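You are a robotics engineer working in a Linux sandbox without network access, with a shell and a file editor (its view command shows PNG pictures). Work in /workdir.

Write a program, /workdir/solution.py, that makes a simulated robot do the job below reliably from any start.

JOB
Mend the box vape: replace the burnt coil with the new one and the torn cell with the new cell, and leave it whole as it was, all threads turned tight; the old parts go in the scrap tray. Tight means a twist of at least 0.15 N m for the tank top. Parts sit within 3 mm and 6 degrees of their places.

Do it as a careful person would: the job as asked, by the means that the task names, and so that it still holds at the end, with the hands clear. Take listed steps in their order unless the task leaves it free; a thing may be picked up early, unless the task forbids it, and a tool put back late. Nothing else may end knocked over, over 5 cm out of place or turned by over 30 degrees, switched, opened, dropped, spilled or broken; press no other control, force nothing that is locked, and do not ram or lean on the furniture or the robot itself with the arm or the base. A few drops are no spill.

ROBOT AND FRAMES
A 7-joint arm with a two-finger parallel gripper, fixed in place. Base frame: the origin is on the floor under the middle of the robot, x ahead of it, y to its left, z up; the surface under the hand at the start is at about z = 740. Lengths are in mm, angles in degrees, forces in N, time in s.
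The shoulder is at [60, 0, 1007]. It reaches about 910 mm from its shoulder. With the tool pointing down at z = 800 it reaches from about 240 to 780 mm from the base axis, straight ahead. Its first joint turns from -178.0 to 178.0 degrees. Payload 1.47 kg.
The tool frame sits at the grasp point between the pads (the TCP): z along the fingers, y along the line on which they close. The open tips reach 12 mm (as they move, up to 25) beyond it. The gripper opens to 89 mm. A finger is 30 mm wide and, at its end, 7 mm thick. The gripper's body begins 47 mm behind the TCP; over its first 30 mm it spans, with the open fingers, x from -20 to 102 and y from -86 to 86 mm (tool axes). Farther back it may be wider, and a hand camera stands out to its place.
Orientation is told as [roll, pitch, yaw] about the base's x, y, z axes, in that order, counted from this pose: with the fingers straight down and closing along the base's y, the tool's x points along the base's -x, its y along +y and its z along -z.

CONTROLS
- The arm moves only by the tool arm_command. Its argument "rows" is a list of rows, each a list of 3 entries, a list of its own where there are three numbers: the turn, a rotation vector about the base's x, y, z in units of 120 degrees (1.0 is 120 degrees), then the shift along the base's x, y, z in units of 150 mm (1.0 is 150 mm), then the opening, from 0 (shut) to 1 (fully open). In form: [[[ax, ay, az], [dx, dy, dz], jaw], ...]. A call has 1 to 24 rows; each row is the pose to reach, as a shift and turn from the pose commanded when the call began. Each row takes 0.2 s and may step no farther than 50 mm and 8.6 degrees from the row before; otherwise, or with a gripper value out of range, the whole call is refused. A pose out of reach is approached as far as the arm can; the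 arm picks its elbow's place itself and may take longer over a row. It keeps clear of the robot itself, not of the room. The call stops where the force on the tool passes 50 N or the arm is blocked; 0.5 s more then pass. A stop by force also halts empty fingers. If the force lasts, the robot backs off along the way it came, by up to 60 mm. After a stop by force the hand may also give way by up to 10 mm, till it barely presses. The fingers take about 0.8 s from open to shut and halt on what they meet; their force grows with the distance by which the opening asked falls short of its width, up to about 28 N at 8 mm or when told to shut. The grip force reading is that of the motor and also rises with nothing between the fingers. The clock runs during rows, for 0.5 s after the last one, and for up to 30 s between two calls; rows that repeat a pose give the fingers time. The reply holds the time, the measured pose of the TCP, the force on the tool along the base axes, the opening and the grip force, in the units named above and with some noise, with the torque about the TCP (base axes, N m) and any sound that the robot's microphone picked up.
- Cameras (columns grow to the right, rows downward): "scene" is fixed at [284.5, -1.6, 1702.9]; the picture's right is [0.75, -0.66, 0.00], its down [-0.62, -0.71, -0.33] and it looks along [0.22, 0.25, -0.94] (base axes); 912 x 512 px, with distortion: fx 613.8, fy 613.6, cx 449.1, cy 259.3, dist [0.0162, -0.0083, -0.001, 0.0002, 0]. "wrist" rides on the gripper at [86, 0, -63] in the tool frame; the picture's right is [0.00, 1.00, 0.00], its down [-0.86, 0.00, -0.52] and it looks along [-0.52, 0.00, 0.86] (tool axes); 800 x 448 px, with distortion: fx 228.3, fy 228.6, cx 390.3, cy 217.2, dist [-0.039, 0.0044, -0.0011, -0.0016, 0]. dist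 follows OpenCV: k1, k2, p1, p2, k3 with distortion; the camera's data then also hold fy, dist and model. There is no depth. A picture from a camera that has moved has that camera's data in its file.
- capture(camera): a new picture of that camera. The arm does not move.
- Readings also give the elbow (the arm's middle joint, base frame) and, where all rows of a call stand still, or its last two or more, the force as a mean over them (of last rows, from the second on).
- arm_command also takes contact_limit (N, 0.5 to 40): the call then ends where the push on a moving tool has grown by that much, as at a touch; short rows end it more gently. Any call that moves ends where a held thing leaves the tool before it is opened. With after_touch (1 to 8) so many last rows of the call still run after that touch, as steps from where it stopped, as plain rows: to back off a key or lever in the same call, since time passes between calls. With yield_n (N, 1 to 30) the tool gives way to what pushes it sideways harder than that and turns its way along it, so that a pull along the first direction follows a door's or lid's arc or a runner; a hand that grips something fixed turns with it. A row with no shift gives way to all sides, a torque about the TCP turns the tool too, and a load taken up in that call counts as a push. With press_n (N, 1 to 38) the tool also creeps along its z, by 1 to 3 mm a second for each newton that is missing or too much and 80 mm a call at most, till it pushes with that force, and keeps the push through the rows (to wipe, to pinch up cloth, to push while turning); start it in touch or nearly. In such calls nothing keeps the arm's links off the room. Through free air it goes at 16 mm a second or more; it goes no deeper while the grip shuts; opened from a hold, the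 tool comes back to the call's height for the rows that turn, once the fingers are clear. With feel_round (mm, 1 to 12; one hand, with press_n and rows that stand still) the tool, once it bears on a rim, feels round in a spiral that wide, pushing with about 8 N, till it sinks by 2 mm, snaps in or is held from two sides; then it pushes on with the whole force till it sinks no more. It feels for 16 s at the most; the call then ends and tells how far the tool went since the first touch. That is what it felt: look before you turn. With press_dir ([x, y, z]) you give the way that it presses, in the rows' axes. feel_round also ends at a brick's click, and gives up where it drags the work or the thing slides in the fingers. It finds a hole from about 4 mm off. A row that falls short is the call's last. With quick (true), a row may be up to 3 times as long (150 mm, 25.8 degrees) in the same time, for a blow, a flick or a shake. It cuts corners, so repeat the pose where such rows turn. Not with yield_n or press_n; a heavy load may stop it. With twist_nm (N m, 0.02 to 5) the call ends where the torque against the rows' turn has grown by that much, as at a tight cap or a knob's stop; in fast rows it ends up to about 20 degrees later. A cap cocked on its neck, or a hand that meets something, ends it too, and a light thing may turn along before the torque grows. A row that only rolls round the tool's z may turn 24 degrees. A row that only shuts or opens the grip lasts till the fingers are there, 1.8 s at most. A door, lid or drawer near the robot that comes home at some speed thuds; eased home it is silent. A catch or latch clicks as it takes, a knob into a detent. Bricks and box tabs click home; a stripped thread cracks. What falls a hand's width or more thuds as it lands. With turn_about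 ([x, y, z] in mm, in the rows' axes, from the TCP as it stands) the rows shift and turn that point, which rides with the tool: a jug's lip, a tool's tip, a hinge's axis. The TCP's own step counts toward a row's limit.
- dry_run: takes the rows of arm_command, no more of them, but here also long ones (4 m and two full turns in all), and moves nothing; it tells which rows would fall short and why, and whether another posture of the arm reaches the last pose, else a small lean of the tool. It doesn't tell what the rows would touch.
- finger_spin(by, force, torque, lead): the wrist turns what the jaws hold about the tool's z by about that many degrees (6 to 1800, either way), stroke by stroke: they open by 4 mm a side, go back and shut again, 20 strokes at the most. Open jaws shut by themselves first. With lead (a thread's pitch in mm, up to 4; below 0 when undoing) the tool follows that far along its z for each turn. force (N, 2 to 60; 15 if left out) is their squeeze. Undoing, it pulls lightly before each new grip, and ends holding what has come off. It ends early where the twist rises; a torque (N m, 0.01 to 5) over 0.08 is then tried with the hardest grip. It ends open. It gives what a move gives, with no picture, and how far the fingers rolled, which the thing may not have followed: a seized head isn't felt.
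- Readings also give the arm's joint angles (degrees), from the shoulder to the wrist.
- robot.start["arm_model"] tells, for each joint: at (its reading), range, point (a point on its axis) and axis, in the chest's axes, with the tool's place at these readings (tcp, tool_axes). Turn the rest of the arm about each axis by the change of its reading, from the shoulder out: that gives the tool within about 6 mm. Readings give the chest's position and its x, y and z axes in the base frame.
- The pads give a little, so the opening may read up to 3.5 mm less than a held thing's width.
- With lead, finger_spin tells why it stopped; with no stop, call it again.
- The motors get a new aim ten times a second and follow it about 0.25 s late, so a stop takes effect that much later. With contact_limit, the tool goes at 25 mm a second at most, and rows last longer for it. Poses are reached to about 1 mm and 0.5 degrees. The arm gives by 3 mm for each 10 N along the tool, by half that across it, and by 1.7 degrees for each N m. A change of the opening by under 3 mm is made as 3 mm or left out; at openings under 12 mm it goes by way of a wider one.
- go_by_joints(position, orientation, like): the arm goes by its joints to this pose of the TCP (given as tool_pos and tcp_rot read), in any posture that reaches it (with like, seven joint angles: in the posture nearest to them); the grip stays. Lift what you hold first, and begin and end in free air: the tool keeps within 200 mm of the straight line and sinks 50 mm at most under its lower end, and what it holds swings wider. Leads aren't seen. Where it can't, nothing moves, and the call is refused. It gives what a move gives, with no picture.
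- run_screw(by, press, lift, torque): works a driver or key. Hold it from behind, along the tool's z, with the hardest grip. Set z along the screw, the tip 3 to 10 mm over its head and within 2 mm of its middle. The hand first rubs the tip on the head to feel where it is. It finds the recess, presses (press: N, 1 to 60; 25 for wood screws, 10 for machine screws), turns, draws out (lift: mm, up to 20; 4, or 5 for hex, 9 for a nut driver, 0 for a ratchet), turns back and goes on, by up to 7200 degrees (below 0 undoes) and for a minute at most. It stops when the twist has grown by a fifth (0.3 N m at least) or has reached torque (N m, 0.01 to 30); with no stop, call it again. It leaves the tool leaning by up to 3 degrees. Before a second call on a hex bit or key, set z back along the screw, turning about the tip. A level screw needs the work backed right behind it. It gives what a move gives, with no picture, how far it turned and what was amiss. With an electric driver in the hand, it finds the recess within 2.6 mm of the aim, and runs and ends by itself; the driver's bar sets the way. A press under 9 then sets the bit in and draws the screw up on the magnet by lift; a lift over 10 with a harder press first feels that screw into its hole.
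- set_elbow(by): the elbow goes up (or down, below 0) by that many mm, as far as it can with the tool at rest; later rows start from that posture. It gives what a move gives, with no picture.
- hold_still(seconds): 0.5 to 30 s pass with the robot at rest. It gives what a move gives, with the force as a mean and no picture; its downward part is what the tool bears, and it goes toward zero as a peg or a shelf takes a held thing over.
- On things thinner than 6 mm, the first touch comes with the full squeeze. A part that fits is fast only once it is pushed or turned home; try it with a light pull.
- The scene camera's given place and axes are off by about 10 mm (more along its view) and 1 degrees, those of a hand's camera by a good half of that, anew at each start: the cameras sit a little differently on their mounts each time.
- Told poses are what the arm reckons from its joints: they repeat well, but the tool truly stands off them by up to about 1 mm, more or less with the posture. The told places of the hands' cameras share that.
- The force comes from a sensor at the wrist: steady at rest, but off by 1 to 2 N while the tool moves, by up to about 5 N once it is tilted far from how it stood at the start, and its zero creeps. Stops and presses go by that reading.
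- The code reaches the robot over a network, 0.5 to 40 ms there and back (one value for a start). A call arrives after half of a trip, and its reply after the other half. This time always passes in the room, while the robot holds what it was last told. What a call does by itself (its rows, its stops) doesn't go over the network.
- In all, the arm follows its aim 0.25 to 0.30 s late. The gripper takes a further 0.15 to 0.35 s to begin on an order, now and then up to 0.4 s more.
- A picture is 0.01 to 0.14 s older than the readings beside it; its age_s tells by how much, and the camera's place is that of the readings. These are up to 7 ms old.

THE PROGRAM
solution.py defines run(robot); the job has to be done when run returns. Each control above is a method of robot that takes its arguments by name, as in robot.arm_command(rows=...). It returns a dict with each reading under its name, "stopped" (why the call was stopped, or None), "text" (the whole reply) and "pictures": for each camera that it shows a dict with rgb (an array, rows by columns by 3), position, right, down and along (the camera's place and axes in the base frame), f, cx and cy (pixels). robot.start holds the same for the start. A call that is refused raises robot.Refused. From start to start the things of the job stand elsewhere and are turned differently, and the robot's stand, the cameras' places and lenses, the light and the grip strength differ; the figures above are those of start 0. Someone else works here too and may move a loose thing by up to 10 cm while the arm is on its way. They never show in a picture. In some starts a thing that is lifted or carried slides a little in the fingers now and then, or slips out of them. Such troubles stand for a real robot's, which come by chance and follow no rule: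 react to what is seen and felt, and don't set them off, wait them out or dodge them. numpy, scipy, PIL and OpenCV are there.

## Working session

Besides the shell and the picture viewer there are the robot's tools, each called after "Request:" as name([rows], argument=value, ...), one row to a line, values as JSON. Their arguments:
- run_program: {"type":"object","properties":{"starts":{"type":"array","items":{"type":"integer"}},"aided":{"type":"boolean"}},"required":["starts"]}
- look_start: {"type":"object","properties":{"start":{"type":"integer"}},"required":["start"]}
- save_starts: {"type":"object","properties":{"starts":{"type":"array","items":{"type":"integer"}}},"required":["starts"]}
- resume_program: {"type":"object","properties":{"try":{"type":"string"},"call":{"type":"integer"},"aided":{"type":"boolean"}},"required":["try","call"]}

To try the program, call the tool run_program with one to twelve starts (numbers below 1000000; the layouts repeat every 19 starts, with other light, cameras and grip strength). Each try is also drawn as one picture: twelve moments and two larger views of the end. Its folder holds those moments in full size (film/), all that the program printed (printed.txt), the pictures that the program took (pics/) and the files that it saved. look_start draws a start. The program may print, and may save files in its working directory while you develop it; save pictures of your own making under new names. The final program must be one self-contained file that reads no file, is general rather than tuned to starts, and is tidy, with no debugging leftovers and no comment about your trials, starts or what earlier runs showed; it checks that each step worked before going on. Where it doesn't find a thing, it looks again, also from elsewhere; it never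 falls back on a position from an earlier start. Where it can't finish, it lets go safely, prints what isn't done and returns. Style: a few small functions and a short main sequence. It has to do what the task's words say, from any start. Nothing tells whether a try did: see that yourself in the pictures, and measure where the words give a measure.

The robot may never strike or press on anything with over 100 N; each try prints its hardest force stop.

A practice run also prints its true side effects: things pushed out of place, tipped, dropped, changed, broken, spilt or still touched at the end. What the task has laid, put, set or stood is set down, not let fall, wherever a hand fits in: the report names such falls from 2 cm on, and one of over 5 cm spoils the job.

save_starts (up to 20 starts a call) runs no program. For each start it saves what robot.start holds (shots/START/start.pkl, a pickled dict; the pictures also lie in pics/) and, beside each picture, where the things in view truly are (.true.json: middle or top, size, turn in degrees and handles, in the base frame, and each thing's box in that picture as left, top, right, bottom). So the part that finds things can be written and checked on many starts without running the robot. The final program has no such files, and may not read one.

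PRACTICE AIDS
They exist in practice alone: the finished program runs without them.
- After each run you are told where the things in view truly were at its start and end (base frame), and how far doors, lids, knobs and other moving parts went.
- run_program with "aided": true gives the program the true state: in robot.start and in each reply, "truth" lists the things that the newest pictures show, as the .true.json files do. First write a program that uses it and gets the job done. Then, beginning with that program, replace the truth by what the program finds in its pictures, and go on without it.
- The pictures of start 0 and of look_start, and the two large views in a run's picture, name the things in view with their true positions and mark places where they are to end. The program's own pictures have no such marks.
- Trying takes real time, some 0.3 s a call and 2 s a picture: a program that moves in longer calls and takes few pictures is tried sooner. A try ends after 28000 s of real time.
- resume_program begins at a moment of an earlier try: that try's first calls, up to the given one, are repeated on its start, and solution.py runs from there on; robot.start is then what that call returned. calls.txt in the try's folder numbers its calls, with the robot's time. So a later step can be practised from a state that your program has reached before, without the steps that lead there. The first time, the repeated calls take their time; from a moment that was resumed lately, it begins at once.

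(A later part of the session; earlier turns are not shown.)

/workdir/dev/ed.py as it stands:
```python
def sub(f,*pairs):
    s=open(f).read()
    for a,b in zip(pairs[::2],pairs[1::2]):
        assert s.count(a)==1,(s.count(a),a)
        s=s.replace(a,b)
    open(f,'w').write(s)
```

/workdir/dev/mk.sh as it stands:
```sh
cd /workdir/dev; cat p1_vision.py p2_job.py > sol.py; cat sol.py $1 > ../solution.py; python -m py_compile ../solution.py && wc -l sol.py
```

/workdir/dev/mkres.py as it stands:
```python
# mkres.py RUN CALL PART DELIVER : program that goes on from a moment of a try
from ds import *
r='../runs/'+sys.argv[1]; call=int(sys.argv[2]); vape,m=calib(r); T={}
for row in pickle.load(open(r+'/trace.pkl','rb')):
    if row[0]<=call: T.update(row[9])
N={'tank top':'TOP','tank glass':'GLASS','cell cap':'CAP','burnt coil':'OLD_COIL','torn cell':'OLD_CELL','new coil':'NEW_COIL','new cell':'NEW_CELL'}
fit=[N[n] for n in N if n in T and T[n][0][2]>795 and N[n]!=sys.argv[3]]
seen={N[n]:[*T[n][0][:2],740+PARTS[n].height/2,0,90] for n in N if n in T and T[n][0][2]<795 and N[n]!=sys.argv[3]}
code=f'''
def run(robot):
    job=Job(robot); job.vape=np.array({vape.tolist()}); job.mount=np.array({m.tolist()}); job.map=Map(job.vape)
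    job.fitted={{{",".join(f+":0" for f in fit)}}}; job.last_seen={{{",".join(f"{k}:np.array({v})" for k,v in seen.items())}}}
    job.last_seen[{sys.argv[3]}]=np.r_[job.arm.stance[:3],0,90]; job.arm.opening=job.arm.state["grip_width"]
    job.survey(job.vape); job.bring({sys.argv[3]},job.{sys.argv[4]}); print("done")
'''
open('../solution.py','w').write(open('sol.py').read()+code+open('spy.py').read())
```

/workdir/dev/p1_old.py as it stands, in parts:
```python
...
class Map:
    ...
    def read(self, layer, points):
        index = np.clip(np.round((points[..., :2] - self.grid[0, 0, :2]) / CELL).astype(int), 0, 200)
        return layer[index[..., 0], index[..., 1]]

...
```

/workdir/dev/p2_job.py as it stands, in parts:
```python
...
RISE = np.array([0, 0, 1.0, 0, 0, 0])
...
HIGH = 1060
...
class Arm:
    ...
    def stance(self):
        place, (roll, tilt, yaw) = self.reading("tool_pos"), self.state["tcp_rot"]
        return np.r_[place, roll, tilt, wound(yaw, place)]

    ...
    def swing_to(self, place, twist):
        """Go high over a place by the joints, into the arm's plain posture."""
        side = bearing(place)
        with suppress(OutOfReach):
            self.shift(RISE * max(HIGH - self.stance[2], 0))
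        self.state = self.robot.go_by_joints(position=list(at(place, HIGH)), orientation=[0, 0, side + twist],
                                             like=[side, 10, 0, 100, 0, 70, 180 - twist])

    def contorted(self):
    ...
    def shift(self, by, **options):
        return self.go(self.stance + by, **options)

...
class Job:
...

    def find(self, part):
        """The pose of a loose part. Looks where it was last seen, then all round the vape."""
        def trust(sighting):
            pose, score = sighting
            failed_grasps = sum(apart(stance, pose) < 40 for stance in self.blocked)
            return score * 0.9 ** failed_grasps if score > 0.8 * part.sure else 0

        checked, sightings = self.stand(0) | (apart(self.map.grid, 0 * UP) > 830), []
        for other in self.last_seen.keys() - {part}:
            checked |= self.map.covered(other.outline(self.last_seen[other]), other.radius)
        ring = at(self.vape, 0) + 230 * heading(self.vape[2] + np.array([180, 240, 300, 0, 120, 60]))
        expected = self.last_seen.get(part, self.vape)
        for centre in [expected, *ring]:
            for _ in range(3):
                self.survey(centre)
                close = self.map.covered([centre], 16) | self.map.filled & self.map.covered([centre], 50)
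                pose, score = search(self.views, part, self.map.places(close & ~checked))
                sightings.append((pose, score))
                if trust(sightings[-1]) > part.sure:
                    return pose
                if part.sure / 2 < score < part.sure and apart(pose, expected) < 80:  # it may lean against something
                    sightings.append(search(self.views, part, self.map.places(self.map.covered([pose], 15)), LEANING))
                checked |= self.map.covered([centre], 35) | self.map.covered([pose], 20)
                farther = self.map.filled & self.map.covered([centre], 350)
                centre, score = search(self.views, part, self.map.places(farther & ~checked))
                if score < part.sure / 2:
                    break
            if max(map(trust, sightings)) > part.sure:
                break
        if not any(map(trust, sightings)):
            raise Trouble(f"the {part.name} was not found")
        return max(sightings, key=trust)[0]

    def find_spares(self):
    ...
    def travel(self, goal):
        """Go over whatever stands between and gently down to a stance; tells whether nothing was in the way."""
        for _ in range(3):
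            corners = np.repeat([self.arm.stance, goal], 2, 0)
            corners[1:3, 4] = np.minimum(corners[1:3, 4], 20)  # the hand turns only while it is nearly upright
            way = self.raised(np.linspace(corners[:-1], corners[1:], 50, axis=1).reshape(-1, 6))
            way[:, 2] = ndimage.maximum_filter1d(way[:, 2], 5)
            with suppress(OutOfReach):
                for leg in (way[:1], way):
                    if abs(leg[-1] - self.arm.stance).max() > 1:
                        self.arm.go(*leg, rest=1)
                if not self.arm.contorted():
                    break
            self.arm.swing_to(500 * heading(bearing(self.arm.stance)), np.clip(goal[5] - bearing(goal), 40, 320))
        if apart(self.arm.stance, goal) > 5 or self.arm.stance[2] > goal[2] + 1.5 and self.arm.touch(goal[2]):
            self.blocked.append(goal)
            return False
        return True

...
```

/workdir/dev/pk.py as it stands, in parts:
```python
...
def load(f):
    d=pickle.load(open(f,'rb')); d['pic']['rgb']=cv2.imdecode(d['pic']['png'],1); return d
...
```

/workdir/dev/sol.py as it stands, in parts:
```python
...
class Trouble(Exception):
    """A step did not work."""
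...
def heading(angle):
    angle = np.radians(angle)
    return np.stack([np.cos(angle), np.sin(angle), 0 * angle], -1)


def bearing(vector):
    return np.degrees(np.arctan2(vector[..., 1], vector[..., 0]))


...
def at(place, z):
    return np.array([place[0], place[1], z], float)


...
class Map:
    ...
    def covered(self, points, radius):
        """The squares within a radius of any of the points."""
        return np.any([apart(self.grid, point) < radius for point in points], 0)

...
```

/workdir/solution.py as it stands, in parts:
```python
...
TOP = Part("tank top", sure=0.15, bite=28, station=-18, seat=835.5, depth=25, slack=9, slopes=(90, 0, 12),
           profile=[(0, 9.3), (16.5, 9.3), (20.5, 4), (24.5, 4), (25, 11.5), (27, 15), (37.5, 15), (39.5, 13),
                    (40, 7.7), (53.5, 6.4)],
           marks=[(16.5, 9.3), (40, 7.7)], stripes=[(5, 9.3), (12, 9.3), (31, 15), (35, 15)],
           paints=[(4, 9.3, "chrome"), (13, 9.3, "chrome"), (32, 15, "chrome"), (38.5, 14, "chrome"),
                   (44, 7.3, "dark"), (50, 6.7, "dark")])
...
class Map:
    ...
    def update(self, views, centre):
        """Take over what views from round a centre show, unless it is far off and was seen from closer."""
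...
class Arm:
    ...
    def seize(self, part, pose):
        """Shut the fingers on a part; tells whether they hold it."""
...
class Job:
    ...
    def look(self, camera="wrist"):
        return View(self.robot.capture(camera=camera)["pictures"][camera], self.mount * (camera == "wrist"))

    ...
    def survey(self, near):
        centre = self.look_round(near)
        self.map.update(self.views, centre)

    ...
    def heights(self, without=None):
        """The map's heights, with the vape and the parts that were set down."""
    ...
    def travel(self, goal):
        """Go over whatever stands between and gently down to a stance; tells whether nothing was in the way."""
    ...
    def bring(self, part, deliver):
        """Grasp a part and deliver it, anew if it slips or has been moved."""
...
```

Request:
resume_program(try="050_start83", call=261)

```text
start 83: the program ran to its end; ended at 488 s after 4 calls; force stops 0; side effects: vp glass is still touched; picture: runs/052_start83/film.png
truly, at the start (base frame, mm): new coil middle [394.0, 144.0, 752.0], turned 48.0 degrees; tank glass middle [570.0, 93.0, 845.0], turned -90.0 degrees; new cell middle [507.0, -82.0, 772.0], turned -104.0 degrees; tank top middle [570.0, 93.0, 853.0], turned -90.0 degrees; drip tip middle [570.0, 93.0, 878.0], turned -90.0 degrees; cell cap middle [570.0, 57.0, 831.0], turned -90.0 degrees; scrap top [488.0, 99.0, 744.0], turned -87.0 degrees; spares holder middle [540.0, 245.0, 753.0], turned -90.0 degrees
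truly, at the end (base frame, mm): new coil middle [570.0, 92.0, 837.0], turned -32.0 degrees; tank glass middle [434.0, 70.0, 1041.0], turned -36.0 degrees; new cell middle [507.0, -82.0, 772.0], turned -104.0 degrees; tank top middle [654.0, 87.0, 760.0], turned -122.0 degrees; drip tip middle [654.0, 87.0, 785.0], turned -122.0 degrees; cell cap middle [570.0, 56.0, 831.0], turned -89.0 degrees; burnt coil middle [493.0, 103.0, 756.0], turned 163.0 degrees; scrap top [489.0, 99.0, 744.0], turned -87.0 degrees; box vape middle [570.0, 74.0, 790.0], turned -89.0 degrees; scrap tray middle [489.0, 99.0, 750.0], turned -87.0 degrees; spares holder middle [540.0, 245.0, 753.0], turned -90.0 degrees
[ 569.8   92.8 1060.1] [-115.2, -14.9, 117.3, 92.0, 13.4, 81.3, 90.7] 80.74978672551354
same it found no way there; nothing moved
r560 it found no way there; nothing moved
r440 OK [8.9, -19.2, 1.5, 121.0, 0.6, 78.1, 100.1] 30.0 487.7
```

```bash
cd /workdir/dev; python - <<'E'
import pickle,glob,numpy as np
from scipy.spatial.transform import Rotation as R
np.set_printoptions(suppress=True,precision=0,linewidth=200)
s=pickle.load(open(sorted(glob.glob('../shots/*/start.pkl'))[0],'rb')); m=s['arm_model']
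print(str(m)[:1500])
E
```

```text
{'at': [47.87, -16.69, -8.67, 111.76, -2.47, 84.71, -140.15], 'range': [[-175.0, 175.0], [-116.0, 118.0], [-175.0, 175.0], [-3.0, 181.0], [-175.0, 175.0], [-95.0, 178.0], [-175.0, 175.0]], 'point': [[60.0, 0.0, 0.0], [60.0, 0.0, 0.0], [3.5, -62.4, 280.7], [42.8, -30.9, 295.6], [312.4, 189.3, 341.4], [312.4, 189.3, 341.4], [370.9, 238.1, 244.5]], 'axis': [[0.0, 0.0, 1.0], [-0.7417, 0.6708, 0.0], [-0.1927, -0.213, 0.9579], [-0.6363, 0.7702, 0.0433], [0.7652, 0.6373, -0.0913], [-0.6399, 0.7684, 0.0004], [0.0004, 0.0008, -1.0]], 'slides': [False, False, False, False, False, False, False], 'tcp': [370.9, 238.2, 94.7], 'tool_axes': [[-1.0, 0.001, -0.0004], [0.001, 1.0, 0.0008], [0.0004, 0.0008, -1.0]]}
```

```bash
cd /workdir/dev; cat > fk.py <<'E'
import pickle,glob,numpy as np
from scipy.spatial.transform import Rotation as R
np.set_printoptions(suppress=True,precision=0,linewidth=200)
m=pickle.load(open(sorted(glob.glob('../shots/*/start.pkl'))[0],'rb'))['arm_model']
def fk(q):
    p=np.array(m['tcp']); z=np.array(m['tool_axes'][2])
    for i in range(6,-1,-1):
        r=R.from_rotvec(np.array(m['axis'][i])*(q[i]-m['at'][i]),degrees=True); p=r.apply(p-m['point'][i])+m['point'][i]; z=r.apply(z)
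    return p+[0,0,1007],np.degrees(np.arccos(-z[2]))
def path(a,b):
    P=[fk(q) for q in np.linspace(a,b,21)]; p=np.array([x[0] for x in P]); t=max(x[1] for x in P)
    d=np.linalg.norm(p-np.linspace(p[0],p[-1],21),axis=1).max()
    return round(min(p[0,2],p[-1,2])-p[:,2].min()),round(d),round(t)
if __name__=='__main__':
    import re
    out=[]
    for r in sorted(glob.glob('../runs/0[3-5]*')):
        try: tr=pickle.load(open(r+'/trace.pkl','rb'))
        except: continue
        for a,b in zip(tr,tr[1:]):
            if b[1]=='go_by_joints' and b[0]>5: out.append((*path(a[8],b[8]),r[8:],b[0]))
    for k in range(3): print(sorted(out,key=lambda x:-x[k])[:6])
    print(path([-80.7, 45.1, 123.7, 123.1, -33.4, 71.6, -10.5],[24,-7,0,109,0,77.6,-40]))
    print(path([-115.2, -14.9, 117.3, 92.0, 13.4, 81.3, 90.7],[10,-7.5,0,110,0,77.6,100]))
    print(path([-115.2, -14.9, 117.3, 92.0, 13.4, 81.3, 90.7],[8.9, -19.2, 1.5, 121.0, 0.6, 78.1, 100.1]))
    print(path([-97.6, -41.7, 100.9, 115.2, 141.8, -53.1, -71.7],[-12,-7.5,0,110,0,77.6,62]))
E
python fk.py
```

```text
/workdir/dev/fk.py:9: RuntimeWarning: invalid value encountered in arccos
  return p+[0,0,1007],np.degrees(np.arccos(-z[2]))
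Traceback (most recent call last):
  File "/workdir/dev/fk.py", line 21, in <module>
    if b[1]=='go_by_joints' and b[0]>5: out.append((*path(a[8],b[8]),r[8:],b[0]))
                                                     ~~~~^^^^^^^^^^^
  File "/workdir/dev/fk.py", line 13, in path
    return round(min(p[0,2],p[-1,2])-p[:,2].min()),round(d),round(t)
                                                            ~~~~~^^^
ValueError: cannot convert float NaN to integer
```

```bash
cd /workdir/dev; sed -i 's/np.arccos(-z\[2\])/np.arccos(np.clip(-z[2],-1,1))/' fk.py; python fk.py
```

```text
[(185, 195, 34, '040_start12', 100), (171, 178, 30, '040_start13', 100), (152, 155, 24, '042_start18', 924), (151, 156, 25, '034_start39', 506), (151, 163, 28, '048_start12', 460), (147, 149, 23, '042_start12', 1312)]
[(0, 205, 21, '042_start12', 216), (0, 199, 18, '042_start18', 641), (0, 198, 19, '042_start18', 1393), (0, 196, 18, '040_start9', 87), (185, 195, 34, '040_start12', 100), (0, 194, 21, '042_start12', 874)]
[(8, 72, 71, '039_start12', 615), (2, 16, 71, '048_start12', 506), (127, 127, 39, '037_start3', 78), (0, 45, 39, '037_start3', 98), (0, 40, 39, '037_start3', 106), (0, 41, 39, '037_start3', 109)]
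(171, 175, 19)
(0, 49, 6)
(0, 30, 8)
(0, 317, 85)
```

```bash
cd /workdir/dev; cp p2_job.py p2_050.py; cat ed.py; python - <<'E'
from ed import sub
sub('p2_job.py','''        """Go high over a place by the joints, into the arm's plain posture."""
        side = bearing(place)
        with suppress(OutOfReach):
            self.shift(RISE * max(HIGH - self.stance[2], 0))
        self.state = self.robot.go_by_joints(position=list(at(place, HIGH)), orientation=[0, 0, side + twist],
                                             like=[side, 10, 0, 100, 0, 70, 180 - twist])
''','''        """Rise and, if the joints have a way there, go high over a place and into the arm's plain posture."""
        side = bearing(place)
        with suppress(OutOfReach):
            self.shift(RISE * max(HIGH - self.stance[2], 0))
        with suppress(self.robot.Refused):
            self.state = self.robot.go_by_joints(position=list(at(place, HIGH)), orientation=[0, 0, side + twist],
                                                 like=[side, 10, 0, 100, 0, 70, 180 - twist])
''')
sub('p2_job.py','''        for _ in range(3):
            corners = np.repeat''','''        for reach in (500, 440, 560):
            corners = np.repeat''')
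sub('p2_job.py','''self.arm.swing_to(500 * heading(bearing(self.arm.stance)), np.clip(goal[5] - bearing(goal), 40, 320))''','''self.arm.swing_to(reach * heading(bearing(self.arm.stance)), np.clip(goal[5] - bearing(goal), 40, 320))''')
sub('p2_job.py','''    def find(self, part):
        """The pose of a loose part. Looks where it was last seen, then all round the vape."""
''','''    def seek(self, part, turn):
        """The pose of a loose part, or None. Looks where it was last seen, then from a turn on all round the vape."""
''')
sub('p2_job.py','''230 * heading(self.vape[2] + np.array([180, 240, 300, 0, 120, 60]))''','''230 * heading(self.vape[2] + turn + np.array([0, 60, 120, 180, 300, 240]))''')
sub('p2_job.py','''                checked |= self.map.covered([centre], 35) | self.map.covered([pose], 20)
''','''                checked |= self.map.covered([centre], 35)
''')
sub('p2_job.py','''        if not any(map(trust, sightings)):
            raise Trouble(f"the {part.name} was not found")
        return max(sightings, key=trust)[0]
''','''        return max(sightings, key=trust)[0] if any(map(trust, sightings)) else None

    def find(self, part):
        """The pose of a loose part, sought a second time and from other places if need be."""
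        for turn in (180, 210):
            pose = self.seek(part, turn)
            if pose is not None:
                return pose
        raise Trouble(f"the {part.name} was not found")
''')
E
sh mk.sh; python mkres.py 050_start74 212 NEW_COIL seat
```

```text
def sub(f,*pairs):
    s=open(f).read()
    for a,b in zip(pairs[::2],pairs[1::2]):
        assert s.count(a)==1,(s.count(a),a)
        s=s.replace(a,b)
    open(f,'w').write(s)
1159 sol.py
```

Request:
resume_program(try="050_start74", call=212, aided=true)

```text
start 74: the program ran to its end; ended at 482 s after 52 calls; force stops 0; side effects: none; picture: runs/053_start74/film.png
truly, at the start (base frame, mm): new coil middle [325.0, 446.0, 752.0], turned 32.0 degrees; tank glass middle [479.0, 469.0, 845.0], turned -45.0 degrees; new cell middle [284.0, 513.0, 772.0], turned 48.0 degrees; tank top middle [479.0, 469.0, 853.0], turned -45.0 degrees; drip tip middle [479.0, 469.0, 878.0], turned -45.0 degrees; cell cap middle [504.0, 443.0, 831.0], turned -45.0 degrees; scrap top [619.0, 315.0, 744.0], turned -45.0 degrees
truly, at the end (base frame, mm): new coil middle [479.0, 470.0, 837.0], turned -46.0 degrees; tank glass middle [392.0, 432.0, 755.0], turned -172.0 degrees; new cell middle [284.0, 513.0, 772.0], turned 48.0 degrees; tank top middle [480.0, 323.0, 754.0], turned 167.0 degrees; drip tip middle [457.0, 332.0, 759.0], turned 167.0 degrees; cell cap middle [504.0, 444.0, 831.0], turned -45.0 degrees; burnt coil middle [616.0, 319.0, 756.0], turned -51.0 degrees; scrap top [619.0, 315.0, 744.0], turned -45.0 degrees; box vape middle [492.0, 457.0, 790.0], turned -45.0 degrees; spares holder middle [350.0, 555.0, 753.0], turned -45.0 degrees; vape leaflet middle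 [663.0, 627.0, 873.0], turned -65.0 degrees; scrap tray middle [619.0, 315.0, 750.0], turned -45.0 degrees; thumb nut middle [778.0, 226.0, 747.0], turned -45.0 degrees
done
```

```bash
cd /workdir/dev; python mkres.py 050_start13 125 TOP put; python - <<'E'
s=open('../solution.py').read()
old='job.survey(job.vape); job.bring(TOP,job.put); print("done")'
new='''job.map.update([job.look()],job.vape); job.map.heights[:]=0; job.map.leaflet[:]=0; del job.last_seen[TOP]; job.arm.opening=70.1; print(job.arm.seize(TOP,np.array([491.5,141.8,754.7,27.5,12.])))
    print(job.travel(np.array([439.8,198.2,793.5,0.,15.2,244.8])),job.arm.stance,job.arm.state["joint angles"])
    print(job.travel(np.array([500,250,930,0.,0,200])),job.arm.stance,job.arm.state["joint angles"])'''
assert old in s
open('../solution.py','w').write(s.replace(old,new))
E
```

```text
(no output)
```

Request:
resume_program(try="050_start13", call=125, aided=true)

```text
start 13: the program ran to its end; ended at 248 s after 11 calls; force stops 0; side effects: vp top is still touched; picture: runs/054_start13/film.png
truly, at the start (base frame, mm): new coil middle [508.0, 71.0, 752.0], turned 68.0 degrees; tank glass middle [570.0, 143.0, 845.0], turned -90.0 degrees; new cell middle [497.0, 449.0, 772.0], turned 110.0 degrees; tank top middle [570.0, 143.0, 853.0], turned -90.0 degrees; drip tip middle [570.0, 143.0, 878.0], turned -90.0 degrees; cell cap middle [570.0, 107.0, 831.0], turned -90.0 degrees; scrap top [560.0, -65.0, 744.0], turned -90.0 degrees; thumb nut middle [490.0, -240.0, 747.0], turned -90.0 degrees; thumb nut middle [550.0, -240.0, 747.0], turned -90.0 degrees; bearing bar middle [535.0, -310.0, 747.0], turned -90.0 degrees; bearing bar middle [535.0, -365.0, 747.0],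 turned -90.0 degrees; thumb nut middle [610.0, -240.0, 747.0], turned -90.0 degrees; side frame middle [535.0, -425.0, 775.0], turned -90.0 degrees; scrap tray middle [560.0, -65.0, 750.0], turned -90.0 degrees
truly, at the end (base frame, mm): new coil middle [508.0, 71.0, 752.0], turned 68.0 degrees; tank glass middle [570.0, 143.0, 845.0], turned -89.0 degrees; new cell middle [497.0, 449.0, 772.0], turned 110.0 degrees; tank top middle [500.0, 252.0, 910.0], turned -73.0 degrees; drip tip middle [484.0, 243.0, 926.0], turned -73.0 degrees; cell cap middle [570.0, 107.0, 831.0], turned -89.0 degrees; burnt coil middle [570.0, 143.0, 837.0], turned -89.0 degrees; scrap top [560.0, -65.0, 744.0], turned -90.0 degrees; spares holder middle [540.0, 295.0, 753.0], turned -90.0 degrees; box vape middle [570.0, 125.0, 790.0], turned -89.0 degrees; vape leaflet middle [800.0, 137.0, 873.0], turned -76.0 degrees; scrap tray middle [560.0, -65.0, 750.0], turned -90.0 degrees
True
True [439.9 197.1 793.    0.   15.3 244.5] [-58.0, 35.2, 74.8, 143.5, -55.6, 26.5, -3.1]
True [500.4 250.7 929.9   0.    0.2 200. ] [-35.7, 25.7, 73.9, 111.2, -27.8, 63.9, 29.5]
```

```bash
cd /workdir/dev; sh mk.sh; grep -c Spy ../solution.py; awk 'length>120{print FILENAME": "FNR}' ../solution.py; python -m pyflakes ../solution.py 2>&1 | head; cp sol.py cand_055.py
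```

```text
1159 sol.py
0
python3.13: No module named pyflakes
```

Request:
run_program(starts=[91,92,93,94,95,96,97,98,99,100,101,102])

```text
start 91: the program ran to its end; ended at 3950 s after 2155 calls; force stops 0; side effects: none; picture: runs/055_start91/film.png
truly, at the start (base frame, mm): new coil middle [514.0, 381.0, 752.0], turned -148.0 degrees; tank glass middle [620.0, 193.0, 845.0], turned -90.0 degrees; new cell middle [597.0, 434.0, 772.0], turned -14.0 degrees; tank top middle [620.0, 193.0, 853.0], turned -90.0 degrees; drip tip middle [620.0, 193.0, 878.0], turned -90.0 degrees; cell cap middle [620.0, 157.0, 831.0], turned -90.0 degrees; scrap top [610.0, -15.0, 744.0], turned -90.0 degrees
truly, at the end (base frame, mm): new coil middle [567.0, 341.0, 749.0], turned -34.0 degrees; tank glass middle [522.0, 105.0, 755.0], turned -108.0 degrees; new cell middle [597.0, 434.0, 772.0], turned -14.0 degrees; tank top middle [522.0, 186.0, 760.0], turned 22.0 degrees; drip tip middle [522.0, 186.0, 785.0], turned 22.0 degrees; cell cap middle [620.0, 157.0, 831.0], turned -89.0 degrees; burnt coil middle [619.0, 9.0, 756.0], turned 2.0 degrees; scrap top [610.0, -15.0, 744.0], turned -90.0 degrees; spares holder middle [598.0, 346.0, 753.0], turned -90.0 degrees; box vape middle [620.0, 175.0, 790.0], turned -89.0 degrees; vape leaflet middle [832.0, 148.0, 873.0], turned -79.0 degrees; scrap tray middle [610.0, -15.0, 750.0], turned -90.0 degrees
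Stopped: the new coil could not be brought to its place. Not done: fit the new coil; fit the glass; fit the tank top; turn it tight; pull off the cell cap; scrap the torn cell; fit the new cell; fit the cell cap; press it home; check that the old parts are in the tray

start 92: the program ran to its end; ended at 875 s after 501 calls; force stops 0; side effects: none; picture: runs/055_start92/film.png
truly, at the start (base frame, mm): new coil middle [620.0, 344.0, 752.0], turned 152.0 degrees; tank glass middle [570.0, 293.0, 845.0], turned -90.0 degrees; new cell middle [417.0, 335.0, 749.0], turned -55.0 degrees; tank top middle [570.0, 293.0, 853.0], turned -90.0 degrees; drip tip middle [570.0, 293.0, 878.0], turned -90.0 degrees; cell cap middle [570.0, 257.0, 831.0], turned -90.0 degrees; scrap top [560.0, 85.0, 744.0], turned -90.0 degrees
truly, at the end (base frame, mm): tank glass middle [570.0, 292.0, 845.0], turned 70.0 degrees; tank top middle [570.0, 293.0, 853.0], turned 105.0 degrees; drip tip middle [570.0, 293.0, 878.0], turned 105.0 degrees; cell cap middle [570.0, 257.0, 831.0], turned -91.0 degrees; burnt coil middle [554.0, 105.0, 756.0], turned -8.0 degrees; torn cell middle [554.0, 57.0, 776.0], turned -91.0 degrees; scrap top [560.0, 85.0, 744.0], turned -90.0 degrees; scrap tray middle [560.0, 85.0, 750.0], turned -90.0 degrees; thumb nut middle [550.0, -90.0, 747.0], turned -90.0 degrees; thumb nut middle [490.0, -90.0, 747.0], turned -90.0 degrees; box vape middle [570.0, 275.0, 790.0], turned -90.0 degrees; thumb nut middle [610.0, -90.0, 747.0], turned -90.0 degrees; thumb nut middle [670.0, -90.0, 747.0], turned -90.0 degrees; bearing bar middle [535.0, -160.0, 747.0], turned -90.0 degrees; vape leaflet middle [792.0, 230.0, 873.0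], turned -102.0 degrees; bearing bar middle [535.0, -215.0, 747.0], turned -90.0 degrees
The vape is mended and the old parts are in the scrap tray.

start 93: the program ran to its end; ended at 798 s after 464 calls; force stops 0; side effects: none; picture: runs/055_start93/film.png
truly, at the start (base frame, mm): new coil middle [325.0, 446.0, 752.0], turned 32.0 degrees; tank glass middle [479.0, 469.0, 845.0], turned -45.0 degrees; new cell middle [284.0, 513.0, 772.0], turned 48.0 degrees; tank top middle [479.0, 469.0, 853.0], turned -45.0 degrees; drip tip middle [479.0, 469.0, 878.0], turned -45.0 degrees; cell cap middle [504.0, 443.0, 831.0], turned -45.0 degrees; scrap top [619.0, 315.0, 744.0], turned -45.0 degrees; spares holder middle [350.0, 555.0, 753.0], turned -45.0 degrees; box vape middle [491.0, 456.0, 790.0], turned -45.0 degrees
truly, at the end (base frame, mm): tank glass middle [479.0, 469.0, 845.0], turned -40.0 degrees; tank top middle [479.0, 468.0, 853.0], turned 180.0 degrees; drip tip middle [479.0, 468.0, 878.0], turned 180.0 degrees; cell cap middle [504.0, 443.0, 831.0], turned -52.0 degrees; burnt coil middle [612.0, 331.0, 756.0], turned -52.0 degrees; torn cell middle [581.0, 330.0, 776.0], turned -107.0 degrees; scrap top [619.0, 315.0, 744.0], turned -45.0 degrees; scrap tray middle [619.0, 315.0, 750.0], turned -45.0 degrees; box vape middle [492.0, 456.0, 790.0], turned -45.0 degrees; thumb nut middle [735.0, 184.0, 747.0], turned -45.0 degrees; thumb nut middle [693.0, 142.0, 747.0], turned -45.0 degrees; thumb nut middle [778.0, 226.0, 747.0], turned -45.0 degrees; vape leaflet middle [663.0, 627.0, 873.0], turned -65.0 degrees; thumb nut middle [820.0, 269.0, 747.0], turned -45.0 degrees; spares holder middle [350.0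, 555.0, 753.0], turned -45.0 degrees; bearing bar middle [774.0, 124.0, 747.0], turned -45.0 degrees
The vape is mended and the old parts are in the scrap tray.

start 94: the program ran to its end; ended at 824 s after 471 calls; force stops 0; side effects: none; picture: runs/055_start94/film.png
truly, at the start (base frame, mm): new coil middle [397.0, 248.0, 752.0], turned 50.0 degrees; tank glass middle [570.0, 93.0, 845.0], turned -90.0 degrees; new cell middle [501.0, 23.0, 772.0], turned 92.0 degrees; tank top middle [570.0, 93.0, 853.0], turned -90.0 degrees; drip tip middle [570.0, 93.0, 878.0], turned -90.0 degrees; cell cap middle [570.0, 57.0, 831.0], turned -90.0 degrees; scrap top [560.0, -115.0, 744.0], turned -90.0 degrees; box vape middle [570.0, 75.0, 790.0], turned -90.0 degrees; scrap tray middle [560.0, -115.0, 750.0], turned -90.0 degrees; thumb nut middle [490.0, -290.0, 747.0], turned -90.0 degrees; spares holder middle [540.0, 245.0, 753.0], turned -90.0 degrees; thumb nut middle [550.0, -290.0, 747.0], turned -90.0 degrees
truly, at the end (base frame, mm): tank glass middle [570.0, 93.0, 845.0], turned -100.0 degrees; cell cap middle [570.0, 57.0, 831.0], turned -91.0 degrees; burnt coil middle [571.0, -75.0, 756.0], turned -86.0 degrees; torn cell middle [539.0, -75.0, 776.0], turned -67.0 degrees; scrap top [561.0, -115.0, 744.0], turned -90.0 degrees; scrap tray middle [561.0, -115.0, 750.0], turned -90.0 degrees; box vape middle [570.0, 75.0, 790.0], turned -90.0 degrees; vape leaflet middle [795.0, 14.0, 873.0], turned -78.0 degrees; thumb nut middle [550.0, -290.0, 747.0], turned -90.0 degrees; thumb nut middle [490.0, -290.0, 747.0], turned -90.0 degrees; thumb nut middle [610.0, -290.0, 747.0], turned -90.0 degrees; thumb nut middle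 [670.0, -290.0, 747.0], turned -90.0 degrees; spares holder middle [540.0, 245.0, 753.0], turned -90.0 degrees; bearing bar middle [535.0, -360.0, 747.0], turned -90.0 degrees; bearing bar middle [535.0, -415.0, 747.0], turned -90.0 degrees; mill hopper middle [670.0, -395.0, 761.0], turned -90.0 degrees
The vape is mended and the old parts are in the scrap tray.

start 95: the program ran to its end; ended at 863 s after 502 calls; force stops 0; side effects: none; picture: runs/055_start95/film.png
truly, at the start (base frame, mm): new coil middle [487.0, 297.0, 752.0], turned 45.0 degrees; tank glass middle [570.0, 193.0, 845.0], turned -90.0 degrees; new cell middle [602.0, 354.0, 772.0], turned 128.0 degrees; tank top middle [570.0, 193.0, 853.0], turned -90.0 degrees; drip tip middle [570.0, 193.0, 878.0], turned -90.0 degrees; cell cap middle [570.0, 157.0, 831.0], turned -90.0 degrees; scrap top [560.0, -15.0, 744.0], turned -90.0 degrees; spares holder middle [540.0, 345.0, 753.0], turned -90.0 degrees; box vape middle [570.0, 175.0, 790.0], turned -90.0 degrees
truly, at the end (base frame, mm): tank glass middle [570.0, 193.0, 845.0], turned -180.0 degrees; tank top middle [570.0, 192.0, 853.0], turned 115.0 degrees; drip tip middle [570.0, 192.0, 878.0], turned 115.0 degrees; cell cap middle [570.0, 156.0, 831.0], turned -91.0 degrees; burnt coil middle [538.0, 14.0, 756.0], turned -17.0 degrees; torn cell middle [537.0, -51.0, 776.0], turned -83.0 degrees; scrap top [560.0, -15.0, 744.0], turned -90.0 degrees; scrap tray middle [560.0, -15.0, 750.0], turned -90.0 degrees; thumb nut middle [550.0, -190.0, 747.0], turned -90.0 degrees; thumb nut middle [490.0, -190.0, 747.0], turned -90.0 degrees; box vape middle [570.0, 174.0, 790.0], turned -90.0 degrees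; thumb nut middle [610.0, -190.0, 747.0], turned -90.0 degrees; thumb nut middle [670.0, -190.0, 747.0], turned -90.0 degrees; bearing bar middle [535.0, -260.0, 747.0], turned -90.0 degrees; bearing bar middle [535.0, -315.0, 747.0], turned -90.0 degrees; mill hopper middle [670.0, -295.0, 761.0], turned -90.0 degrees
The vape is mended and the old parts are in the scrap tray.

start 96: the program ran to its end; ended at 825 s after 477 calls; force stops 0; side effects: none; picture: runs/055_start96/film.png
truly, at the start (base frame, mm): new coil middle [610.0, 147.0, 752.0], turned 69.0 degrees; tank glass middle [670.0, 93.0, 845.0], turned -90.0 degrees; new cell middle [724.0, 302.0, 772.0], turned -52.0 degrees; tank top middle [670.0, 93.0, 853.0], turned -90.0 degrees; drip tip middle [670.0, 93.0, 878.0], turned -90.0 degrees; cell cap middle [670.0, 57.0, 831.0], turned -90.0 degrees; scrap top [660.0, -115.0, 744.0], turned -90.0 degrees; thumb nut middle [590.0, -290.0, 747.0], turned -90.0 degrees
truly, at the end (base frame, mm): tank glass middle [670.0, 93.0, 845.0], turned 50.0 degrees; tank top middle [670.0, 93.0, 853.0], turned 126.0 degrees; drip tip middle [670.0, 93.0, 878.0], turned 126.0 degrees; cell cap middle [670.0, 57.0, 831.0], turned 149.0 degrees; burnt coil middle [646.0, -76.0, 756.0], turned -87.0 degrees; torn cell middle [677.0, -76.0, 776.0], turned -127.0 degrees; scrap top [660.0, -115.0, 744.0], turned -90.0 degrees; scrap tray middle [660.0, -115.0, 750.0], turned -90.0 degrees; box vape middle [670.0, 75.0, 790.0], turned -90.0 degrees; vape leaflet middle [889.0, 85.0, 873.0], turned -100.0 degrees; thumb nut middle [650.0, -290.0, 747.0], turned -90.0 degrees; thumb nut middle [710.0, -290.0, 747.0], turned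 -90.0 degrees; thumb nut middle [590.0, -290.0, 747.0], turned -90.0 degrees; thumb nut middle [770.0, -290.0, 747.0], turned -90.0 degrees; spares holder middle [640.0, 245.0, 753.0], turned -90.0 degrees; bearing bar middle [635.0, -360.0, 747.0], turned -90.0 degrees
The vape is mended and the old parts are in the scrap tray.

start 97: the program ran to its end; ended at 815 s after 477 calls; force stops 0; side effects: none; picture: runs/055_start97/film.png
truly, at the start (base frame, mm): new coil middle [617.0, 287.0, 752.0], turned -41.0 degrees; tank glass middle [570.0, 193.0, 845.0], turned -90.0 degrees; new cell middle [701.0, 387.0, 772.0], turned 18.0 degrees; tank top middle [570.0, 193.0, 853.0], turned -90.0 degrees; drip tip middle [570.0, 193.0, 878.0], turned -90.0 degrees; cell cap middle [570.0, 157.0, 831.0], turned -90.0 degrees; scrap top [560.0, -15.0, 744.0], turned -90.0 degrees; box vape middle [570.0, 175.0, 790.0], turned -90.0 degrees; spares holder middle [540.0, 345.0, 753.0], turned -90.0 degrees
truly, at the end (base frame, mm): tank glass middle [570.0, 193.0, 845.0], turned 50.0 degrees; tank top middle [570.0, 193.0, 853.0], turned 116.0 degrees; drip tip middle [570.0, 193.0, 878.0], turned 116.0 degrees; cell cap middle [570.0, 157.0, 831.0], turned -91.0 degrees; burnt coil middle [555.0, 3.0, 756.0], turned -99.0 degrees; torn cell middle [571.0, -30.0, 776.0], turned -65.0 degrees; scrap top [561.0, -15.0, 744.0], turned -90.0 degrees; scrap tray middle [561.0, -15.0, 750.0], turned -90.0 degrees; box vape middle [570.0, 175.0, 790.0], turned -90.0 degrees; thumb nut middle [550.0, -190.0, 747.0], turned -90.0 degrees; thumb nut middle [610.0, -190.0, 747.0], turned -90.0 degrees; thumb nut middle [490.0, -190.0,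 747.0], turned -90.0 degrees; vape leaflet middle [793.0, 111.0, 873.0], turned -88.0 degrees; thumb nut middle [670.0, -190.0, 747.0], turned -90.0 degrees; bearing bar middle [535.0, -260.0, 747.0], turned -90.0 degrees; mill hopper middle [670.0, -295.0, 761.0], turned -90.0 degrees
The vape is mended and the old parts are in the scrap tray.

start 98: the program ran to its end; ended at 839 s after 485 calls; force stops 0; side effects: none; picture: runs/055_start98/film.png
truly, at the start (base frame, mm): new coil middle [516.0, -172.0, 752.0], turned -50.0 degrees; tank glass middle [620.0, -157.0, 845.0], turned -90.0 degrees; new cell middle [701.0, 76.0, 772.0], turned 161.0 degrees; tank top middle [620.0, -157.0, 853.0], turned -90.0 degrees; drip tip middle [620.0, -157.0, 878.0], turned -90.0 degrees; cell cap middle [620.0, -193.0, 831.0], turned -90.0 degrees; scrap top [610.0, -365.0, 744.0], turned -90.0 degrees
truly, at the end (base frame, mm): tank glass middle [619.0, -158.0, 845.0], turned 83.0 degrees; tank top middle [619.0, -158.0, 853.0], turned 157.0 degrees; drip tip middle [619.0, -158.0, 878.0], turned 157.0 degrees; cell cap middle [619.0, -194.0, 831.0], turned -101.0 degrees; burnt coil middle [602.0, -347.0, 756.0], turned -167.0 degrees; torn cell middle [586.0, -331.0, 776.0], turned -79.0 degrees; scrap top [610.0, -365.0, 744.0], turned -90.0 degrees; scrap tray middle [610.0, -365.0, 750.0], turned -90.0 degrees; box vape middle [619.0, -176.0, 790.0], turned -90.0 degrees; vape leaflet middle [775.0, -274.0, 873.0], turned -90.0 degrees; thumb nut middle [600.0, -540.0, 747.0], turned -90.0 degrees; thumb nut middle [540.0, -540.0, 747.0], turned -90.0 degrees; thumb nut middle [660.0, -540.0, 747.0], turned -90.0 degrees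; thumb nut middle [720.0, -540.0, 747.0], turned -90.0 degrees; spares holder middle [590.0, -5.0, 753.0], turned -90.0 degrees; bearing bar middle [585.0, -610.0, 747.0], turned -90.0 degrees
The vape is mended and the old parts are in the scrap tray.

start 99: the program ran to its end; ended at 766 s after 457 calls; force stops 0; side effects: none; picture: runs/055_start99/film.png
truly, at the start (base frame, mm): new coil middle [519.0, 346.0, 752.0], turned 59.0 degrees; tank glass middle [620.0, 143.0, 845.0], turned -90.0 degrees; new cell middle [507.0, 274.0, 772.0], turned -113.0 degrees; tank top middle [620.0, 143.0, 853.0], turned -90.0 degrees; drip tip middle [620.0, 143.0, 878.0], turned -90.0 degrees; cell cap middle [620.0, 107.0, 831.0], turned -90.0 degrees; scrap top [610.0, -65.0, 744.0], turned -90.0 degrees; spares holder middle [590.0, 295.0, 753.0], turned -90.0 degrees
truly, at the end (base frame, mm): tank glass middle [620.0, 142.0, 845.0], turned -71.0 degrees; tank top middle [620.0, 142.0, 853.0], turned 120.0 degrees; drip tip middle [620.0, 142.0, 878.0], turned 120.0 degrees; cell cap middle [620.0, 106.0, 831.0], turned -14.0 degrees; burnt coil middle [617.0, -51.0, 756.0], turned 8.0 degrees; torn cell middle [584.0, -36.0, 776.0], turned -83.0 degrees; scrap top [610.0, -65.0, 744.0], turned -90.0 degrees; scrap tray middle [610.0, -65.0, 750.0], turned -90.0 degrees; box vape middle [620.0, 124.0, 790.0], turned -90.0 degrees; vape leaflet middle [832.0, 61.0, 873.0], turned -107.0 degrees; thumb nut middle [600.0, -240.0, 747.0], turned -90.0 degrees; thumb nut middle [540.0, -240.0, 747.0], turned -90.0 degrees; thumb nut middle [660.0, -240.0, 747.0], turned -90.0 degrees; thumb nut middle [720.0, -240.0, 747.0], turned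 -90.0 degrees; bearing bar middle [585.0, -310.0, 747.0], turned -90.0 degrees; spares holder middle [590.0, 295.0, 753.0], turned -90.0 degrees
The vape is mended and the old parts are in the scrap tray.

start 100: the program ran to its end; ended at 814 s after 477 calls; force stops 0; side effects: none; picture: runs/055_start100/film.png
truly, at the start (base frame, mm): new coil middle [467.0, 354.0, 752.0], turned -69.0 degrees; tank glass middle [620.0, 193.0, 845.0], turned -90.0 degrees; new cell middle [701.0, 294.0, 772.0], turned 166.0 degrees; tank top middle [620.0, 193.0, 853.0], turned -90.0 degrees; drip tip middle [620.0, 193.0, 878.0], turned -90.0 degrees; cell cap middle [620.0, 157.0, 831.0], turned -90.0 degrees; scrap top [610.0, -15.0, 744.0], turned -90.0 degrees; spares holder middle [590.0, 345.0, 753.0], turned -90.0 degrees
truly, at the end (base frame, mm): tank glass middle [620.0, 192.0, 845.0], turned 102.0 degrees; tank top middle [620.0, 193.0, 853.0], turned 116.0 degrees; drip tip middle [620.0, 193.0, 878.0], turned 116.0 degrees; cell cap middle [620.0, 157.0, 831.0], turned -20.0 degrees; burnt coil middle [610.0, -10.0, 756.0], turned -1.0 degrees; torn cell middle [625.0, 23.0, 776.0], turned -96.0 degrees; scrap top [611.0, -15.0, 744.0], turned -90.0 degrees; scrap tray middle [611.0, -15.0, 750.0], turned -90.0 degrees; box vape middle [620.0, 175.0, 790.0], turned -89.0 degrees; thumb nut middle [600.0, -190.0, 747.0], turned -90.0 degrees; thumb nut middle [660.0, -190.0, 747.0], turned -90.0 degrees; thumb nut middle [540.0, -190.0, 747.0], turned -90.0 degrees; vape leaflet middle [876.0, 182.0, 873.0], turned -88.0 degrees; thumb nut middle [720.0, -190.0, 747.0], turned -90.0 degrees; spares holder middle [590.0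, 345.0, 753.0], turned -90.0 degrees; bearing bar middle [585.0, -260.0, 747.0], turned -90.0 degrees
The vape is mended and the old parts are in the scrap tray.

start 101: the program ran to its end; ended at 792 s after 458 calls; force stops 0; side effects: none; picture: runs/055_start101/film.png
truly, at the start (base frame, mm): new coil middle [455.0, 169.0, 752.0], turned -2.0 degrees; tank glass middle [570.0, 93.0, 845.0], turned -90.0 degrees; new cell middle [523.0, -11.0, 772.0], turned 88.0 degrees; tank top middle [570.0, 93.0, 853.0], turned -90.0 degrees; drip tip middle [570.0, 93.0, 878.0], turned -90.0 degrees; cell cap middle [570.0, 57.0, 831.0], turned -90.0 degrees; scrap top [560.0, -115.0, 744.0], turned -90.0 degrees; box vape middle [570.0, 75.0, 790.0], turned -90.0 degrees; spares holder middle [540.0, 245.0, 753.0], turned -90.0 degrees; vape leaflet middle [753.0, 156.0, 873.0], turned -84.0 degrees; scrap tray middle [560.0, -115.0, 750.0], turned -90.0 degrees
truly, at the end (base frame, mm): tank glass middle [570.0, 93.0, 845.0], turned 90.0 degrees; tank top middle [570.0, 93.0, 853.0], turned 124.0 degrees; drip tip middle [570.0, 93.0, 878.0], turned 124.0 degrees; cell cap middle [570.0, 57.0, 831.0], turned -21.0 degrees; burnt coil middle [562.0, -107.0, 756.0], turned -89.0 degrees; torn cell middle [577.0, -75.0, 776.0], turned -69.0 degrees; scrap top [560.0, -115.0, 744.0], turned -90.0 degrees; scrap tray middle [560.0, -115.0, 750.0], turned -90.0 degrees; box vape middle [570.0, 75.0, 790.0], turned -89.0 degrees; vape leaflet middle [753.0, 156.0, 873.0], turned -84.0 degrees; thumb nut middle [550.0, -290.0, 747.0], turned -90.0 degrees; thumb nut middle [610.0, -290.0, 747.0], turned -90.0 degrees; thumb nut middle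 [670.0, -290.0, 747.0], turned -90.0 degrees; spares holder middle [540.0, 245.0, 753.0], turned -90.0 degrees; bearing bar middle [535.0, -360.0, 747.0], turned -90.0 degrees; mill hopper middle [670.0, -395.0, 761.0], turned -90.0 degrees
The vape is mended and the old parts are in the scrap tray.

start 102: the program ran to its end; ended at 806 s after 463 calls; force stops 0; side effects: none; picture: runs/055_start102/film.png
truly, at the start (base frame, mm): new coil middle [394.0, 144.0, 752.0], turned 48.0 degrees; tank glass middle [570.0, 93.0, 845.0], turned -90.0 degrees; new cell middle [507.0, -82.0, 772.0], turned -104.0 degrees; tank top middle [570.0, 93.0, 853.0], turned -90.0 degrees; drip tip middle [570.0, 93.0, 878.0], turned -90.0 degrees; cell cap middle [570.0, 57.0, 831.0], turned -90.0 degrees; scrap top [488.0, 99.0, 744.0], turned -87.0 degrees; scrap tray middle [488.0, 99.0, 750.0], turned -87.0 degrees; box vape middle [570.0, 75.0, 790.0], turned -90.0 degrees; spares holder middle [540.0, 245.0, 753.0], turned -90.0 degrees
truly, at the end (base frame, mm): tank glass middle [570.0, 92.0, 845.0], turned -111.0 degrees; tank top middle [570.0, 93.0, 853.0], turned 121.0 degrees; drip tip middle [570.0, 93.0, 878.0], turned 121.0 degrees; cell cap middle [570.0, 57.0, 831.0], turned -162.0 degrees; burnt coil middle [494.0, 107.0, 756.0], turned 152.0 degrees; torn cell middle [476.0, 76.0, 776.0], turned -131.0 degrees; scrap top [488.0, 99.0, 744.0], turned -87.0 degrees; box vape middle [570.0, 75.0, 790.0], turned -90.0 degrees; scrap tray middle [488.0, 99.0, 750.0], turned -87.0 degrees; spares holder middle [540.0, 245.0, 753.0], turned -90.0 degrees; vape leaflet middle [847.0, -42.0, 873.0], turned -83.0 degrees; thumb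 nut middle [490.0, -290.0, 747.0], turned -90.0 degrees; thumb nut middle [550.0, -290.0, 747.0], turned -90.0 degrees
The vape is mended and the old parts are in the scrap tray.
```

```bash
cd /workdir/dev; cmp sol.py ../solution.py && echo same; cat rp.py; ls ../runs/055_start91 ../runs/055_start94/film; ls ../runs/055_start91/pics | wc -l
```

```text
same
from sol import *; from pk import *; import json,re,os,sys
np.set_printoptions(suppress=True,precision=2,linewidth=200)
def pic(r,i):
    d=json.load(open(f'../runs/{r}/pics/{i:03d}_wrist.json')); d['rgb']=np.ascontiguousarray(cv2.imread(f'../runs/{r}/pics/{i:03d}_wrist.png')[...,::-1]); return d
def ids(r): return sorted(int(os.path.basename(f).split('_')[0]) for f in glob.glob(f'../runs/{r}/pics/*_wrist.png'))
def cal(r):
    f=f'/tmp/cal_{r}.pkl'
    if not os.path.exists(f):
        I=ids(r); V=[View(pic(r,i)) for i in I[2:7]]; c=np.mean([v.place for v in V],0)
        pickle.dump(fit_vape(V,c),open(f,'wb'))
    return pickle.load(open(f,'rb'))
def overlay(p,m,part,pose,R=24,sc=4,extra=None):
    v=View(p,m); im=cv2.undistort(p['rgb'],v.lens,np.array(p['dist'])); u=v.pixels(pose[:3])
    im=cv2.resize(cv2.getRectSubPix(im,(2*R,2*R),(float(u[0]),float(u[1]))),None,fx=sc,fy=sc,interpolation=cv2.INTER_CUBIC)
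    im=np.uint8(255*(im/255.)**0.55)
    for q,col in ((pose,(255,0,0)),(extra,(0,255,0))):
        if q is None: continue
        a=axis_of(q); s=unit(np.cross(a,[1,1,1])); F=np.array([np.cross(s,a),s,a])
        for x in (v.pixels(q[:3]+circle(part.radii[0],-part.height/2,24)[:,0]@F)-u+R-0.5+0.5)*sc: cv2.circle(im,(int(x[0]),int(x[1])),1,col,-1)
    return im
../runs/055_start91:
calls.txt
film
film.png
pics
printed.txt
solution.py

../runs/055_start94/film:
00_0s.png
01_32s.png
02_70s.png
03_94s.png
04_135s.png
05_190s.png
06_267s.png
07_374s.png
08_514s.png
09_604s.png
10_708s.png
11_824s.png
1942
```

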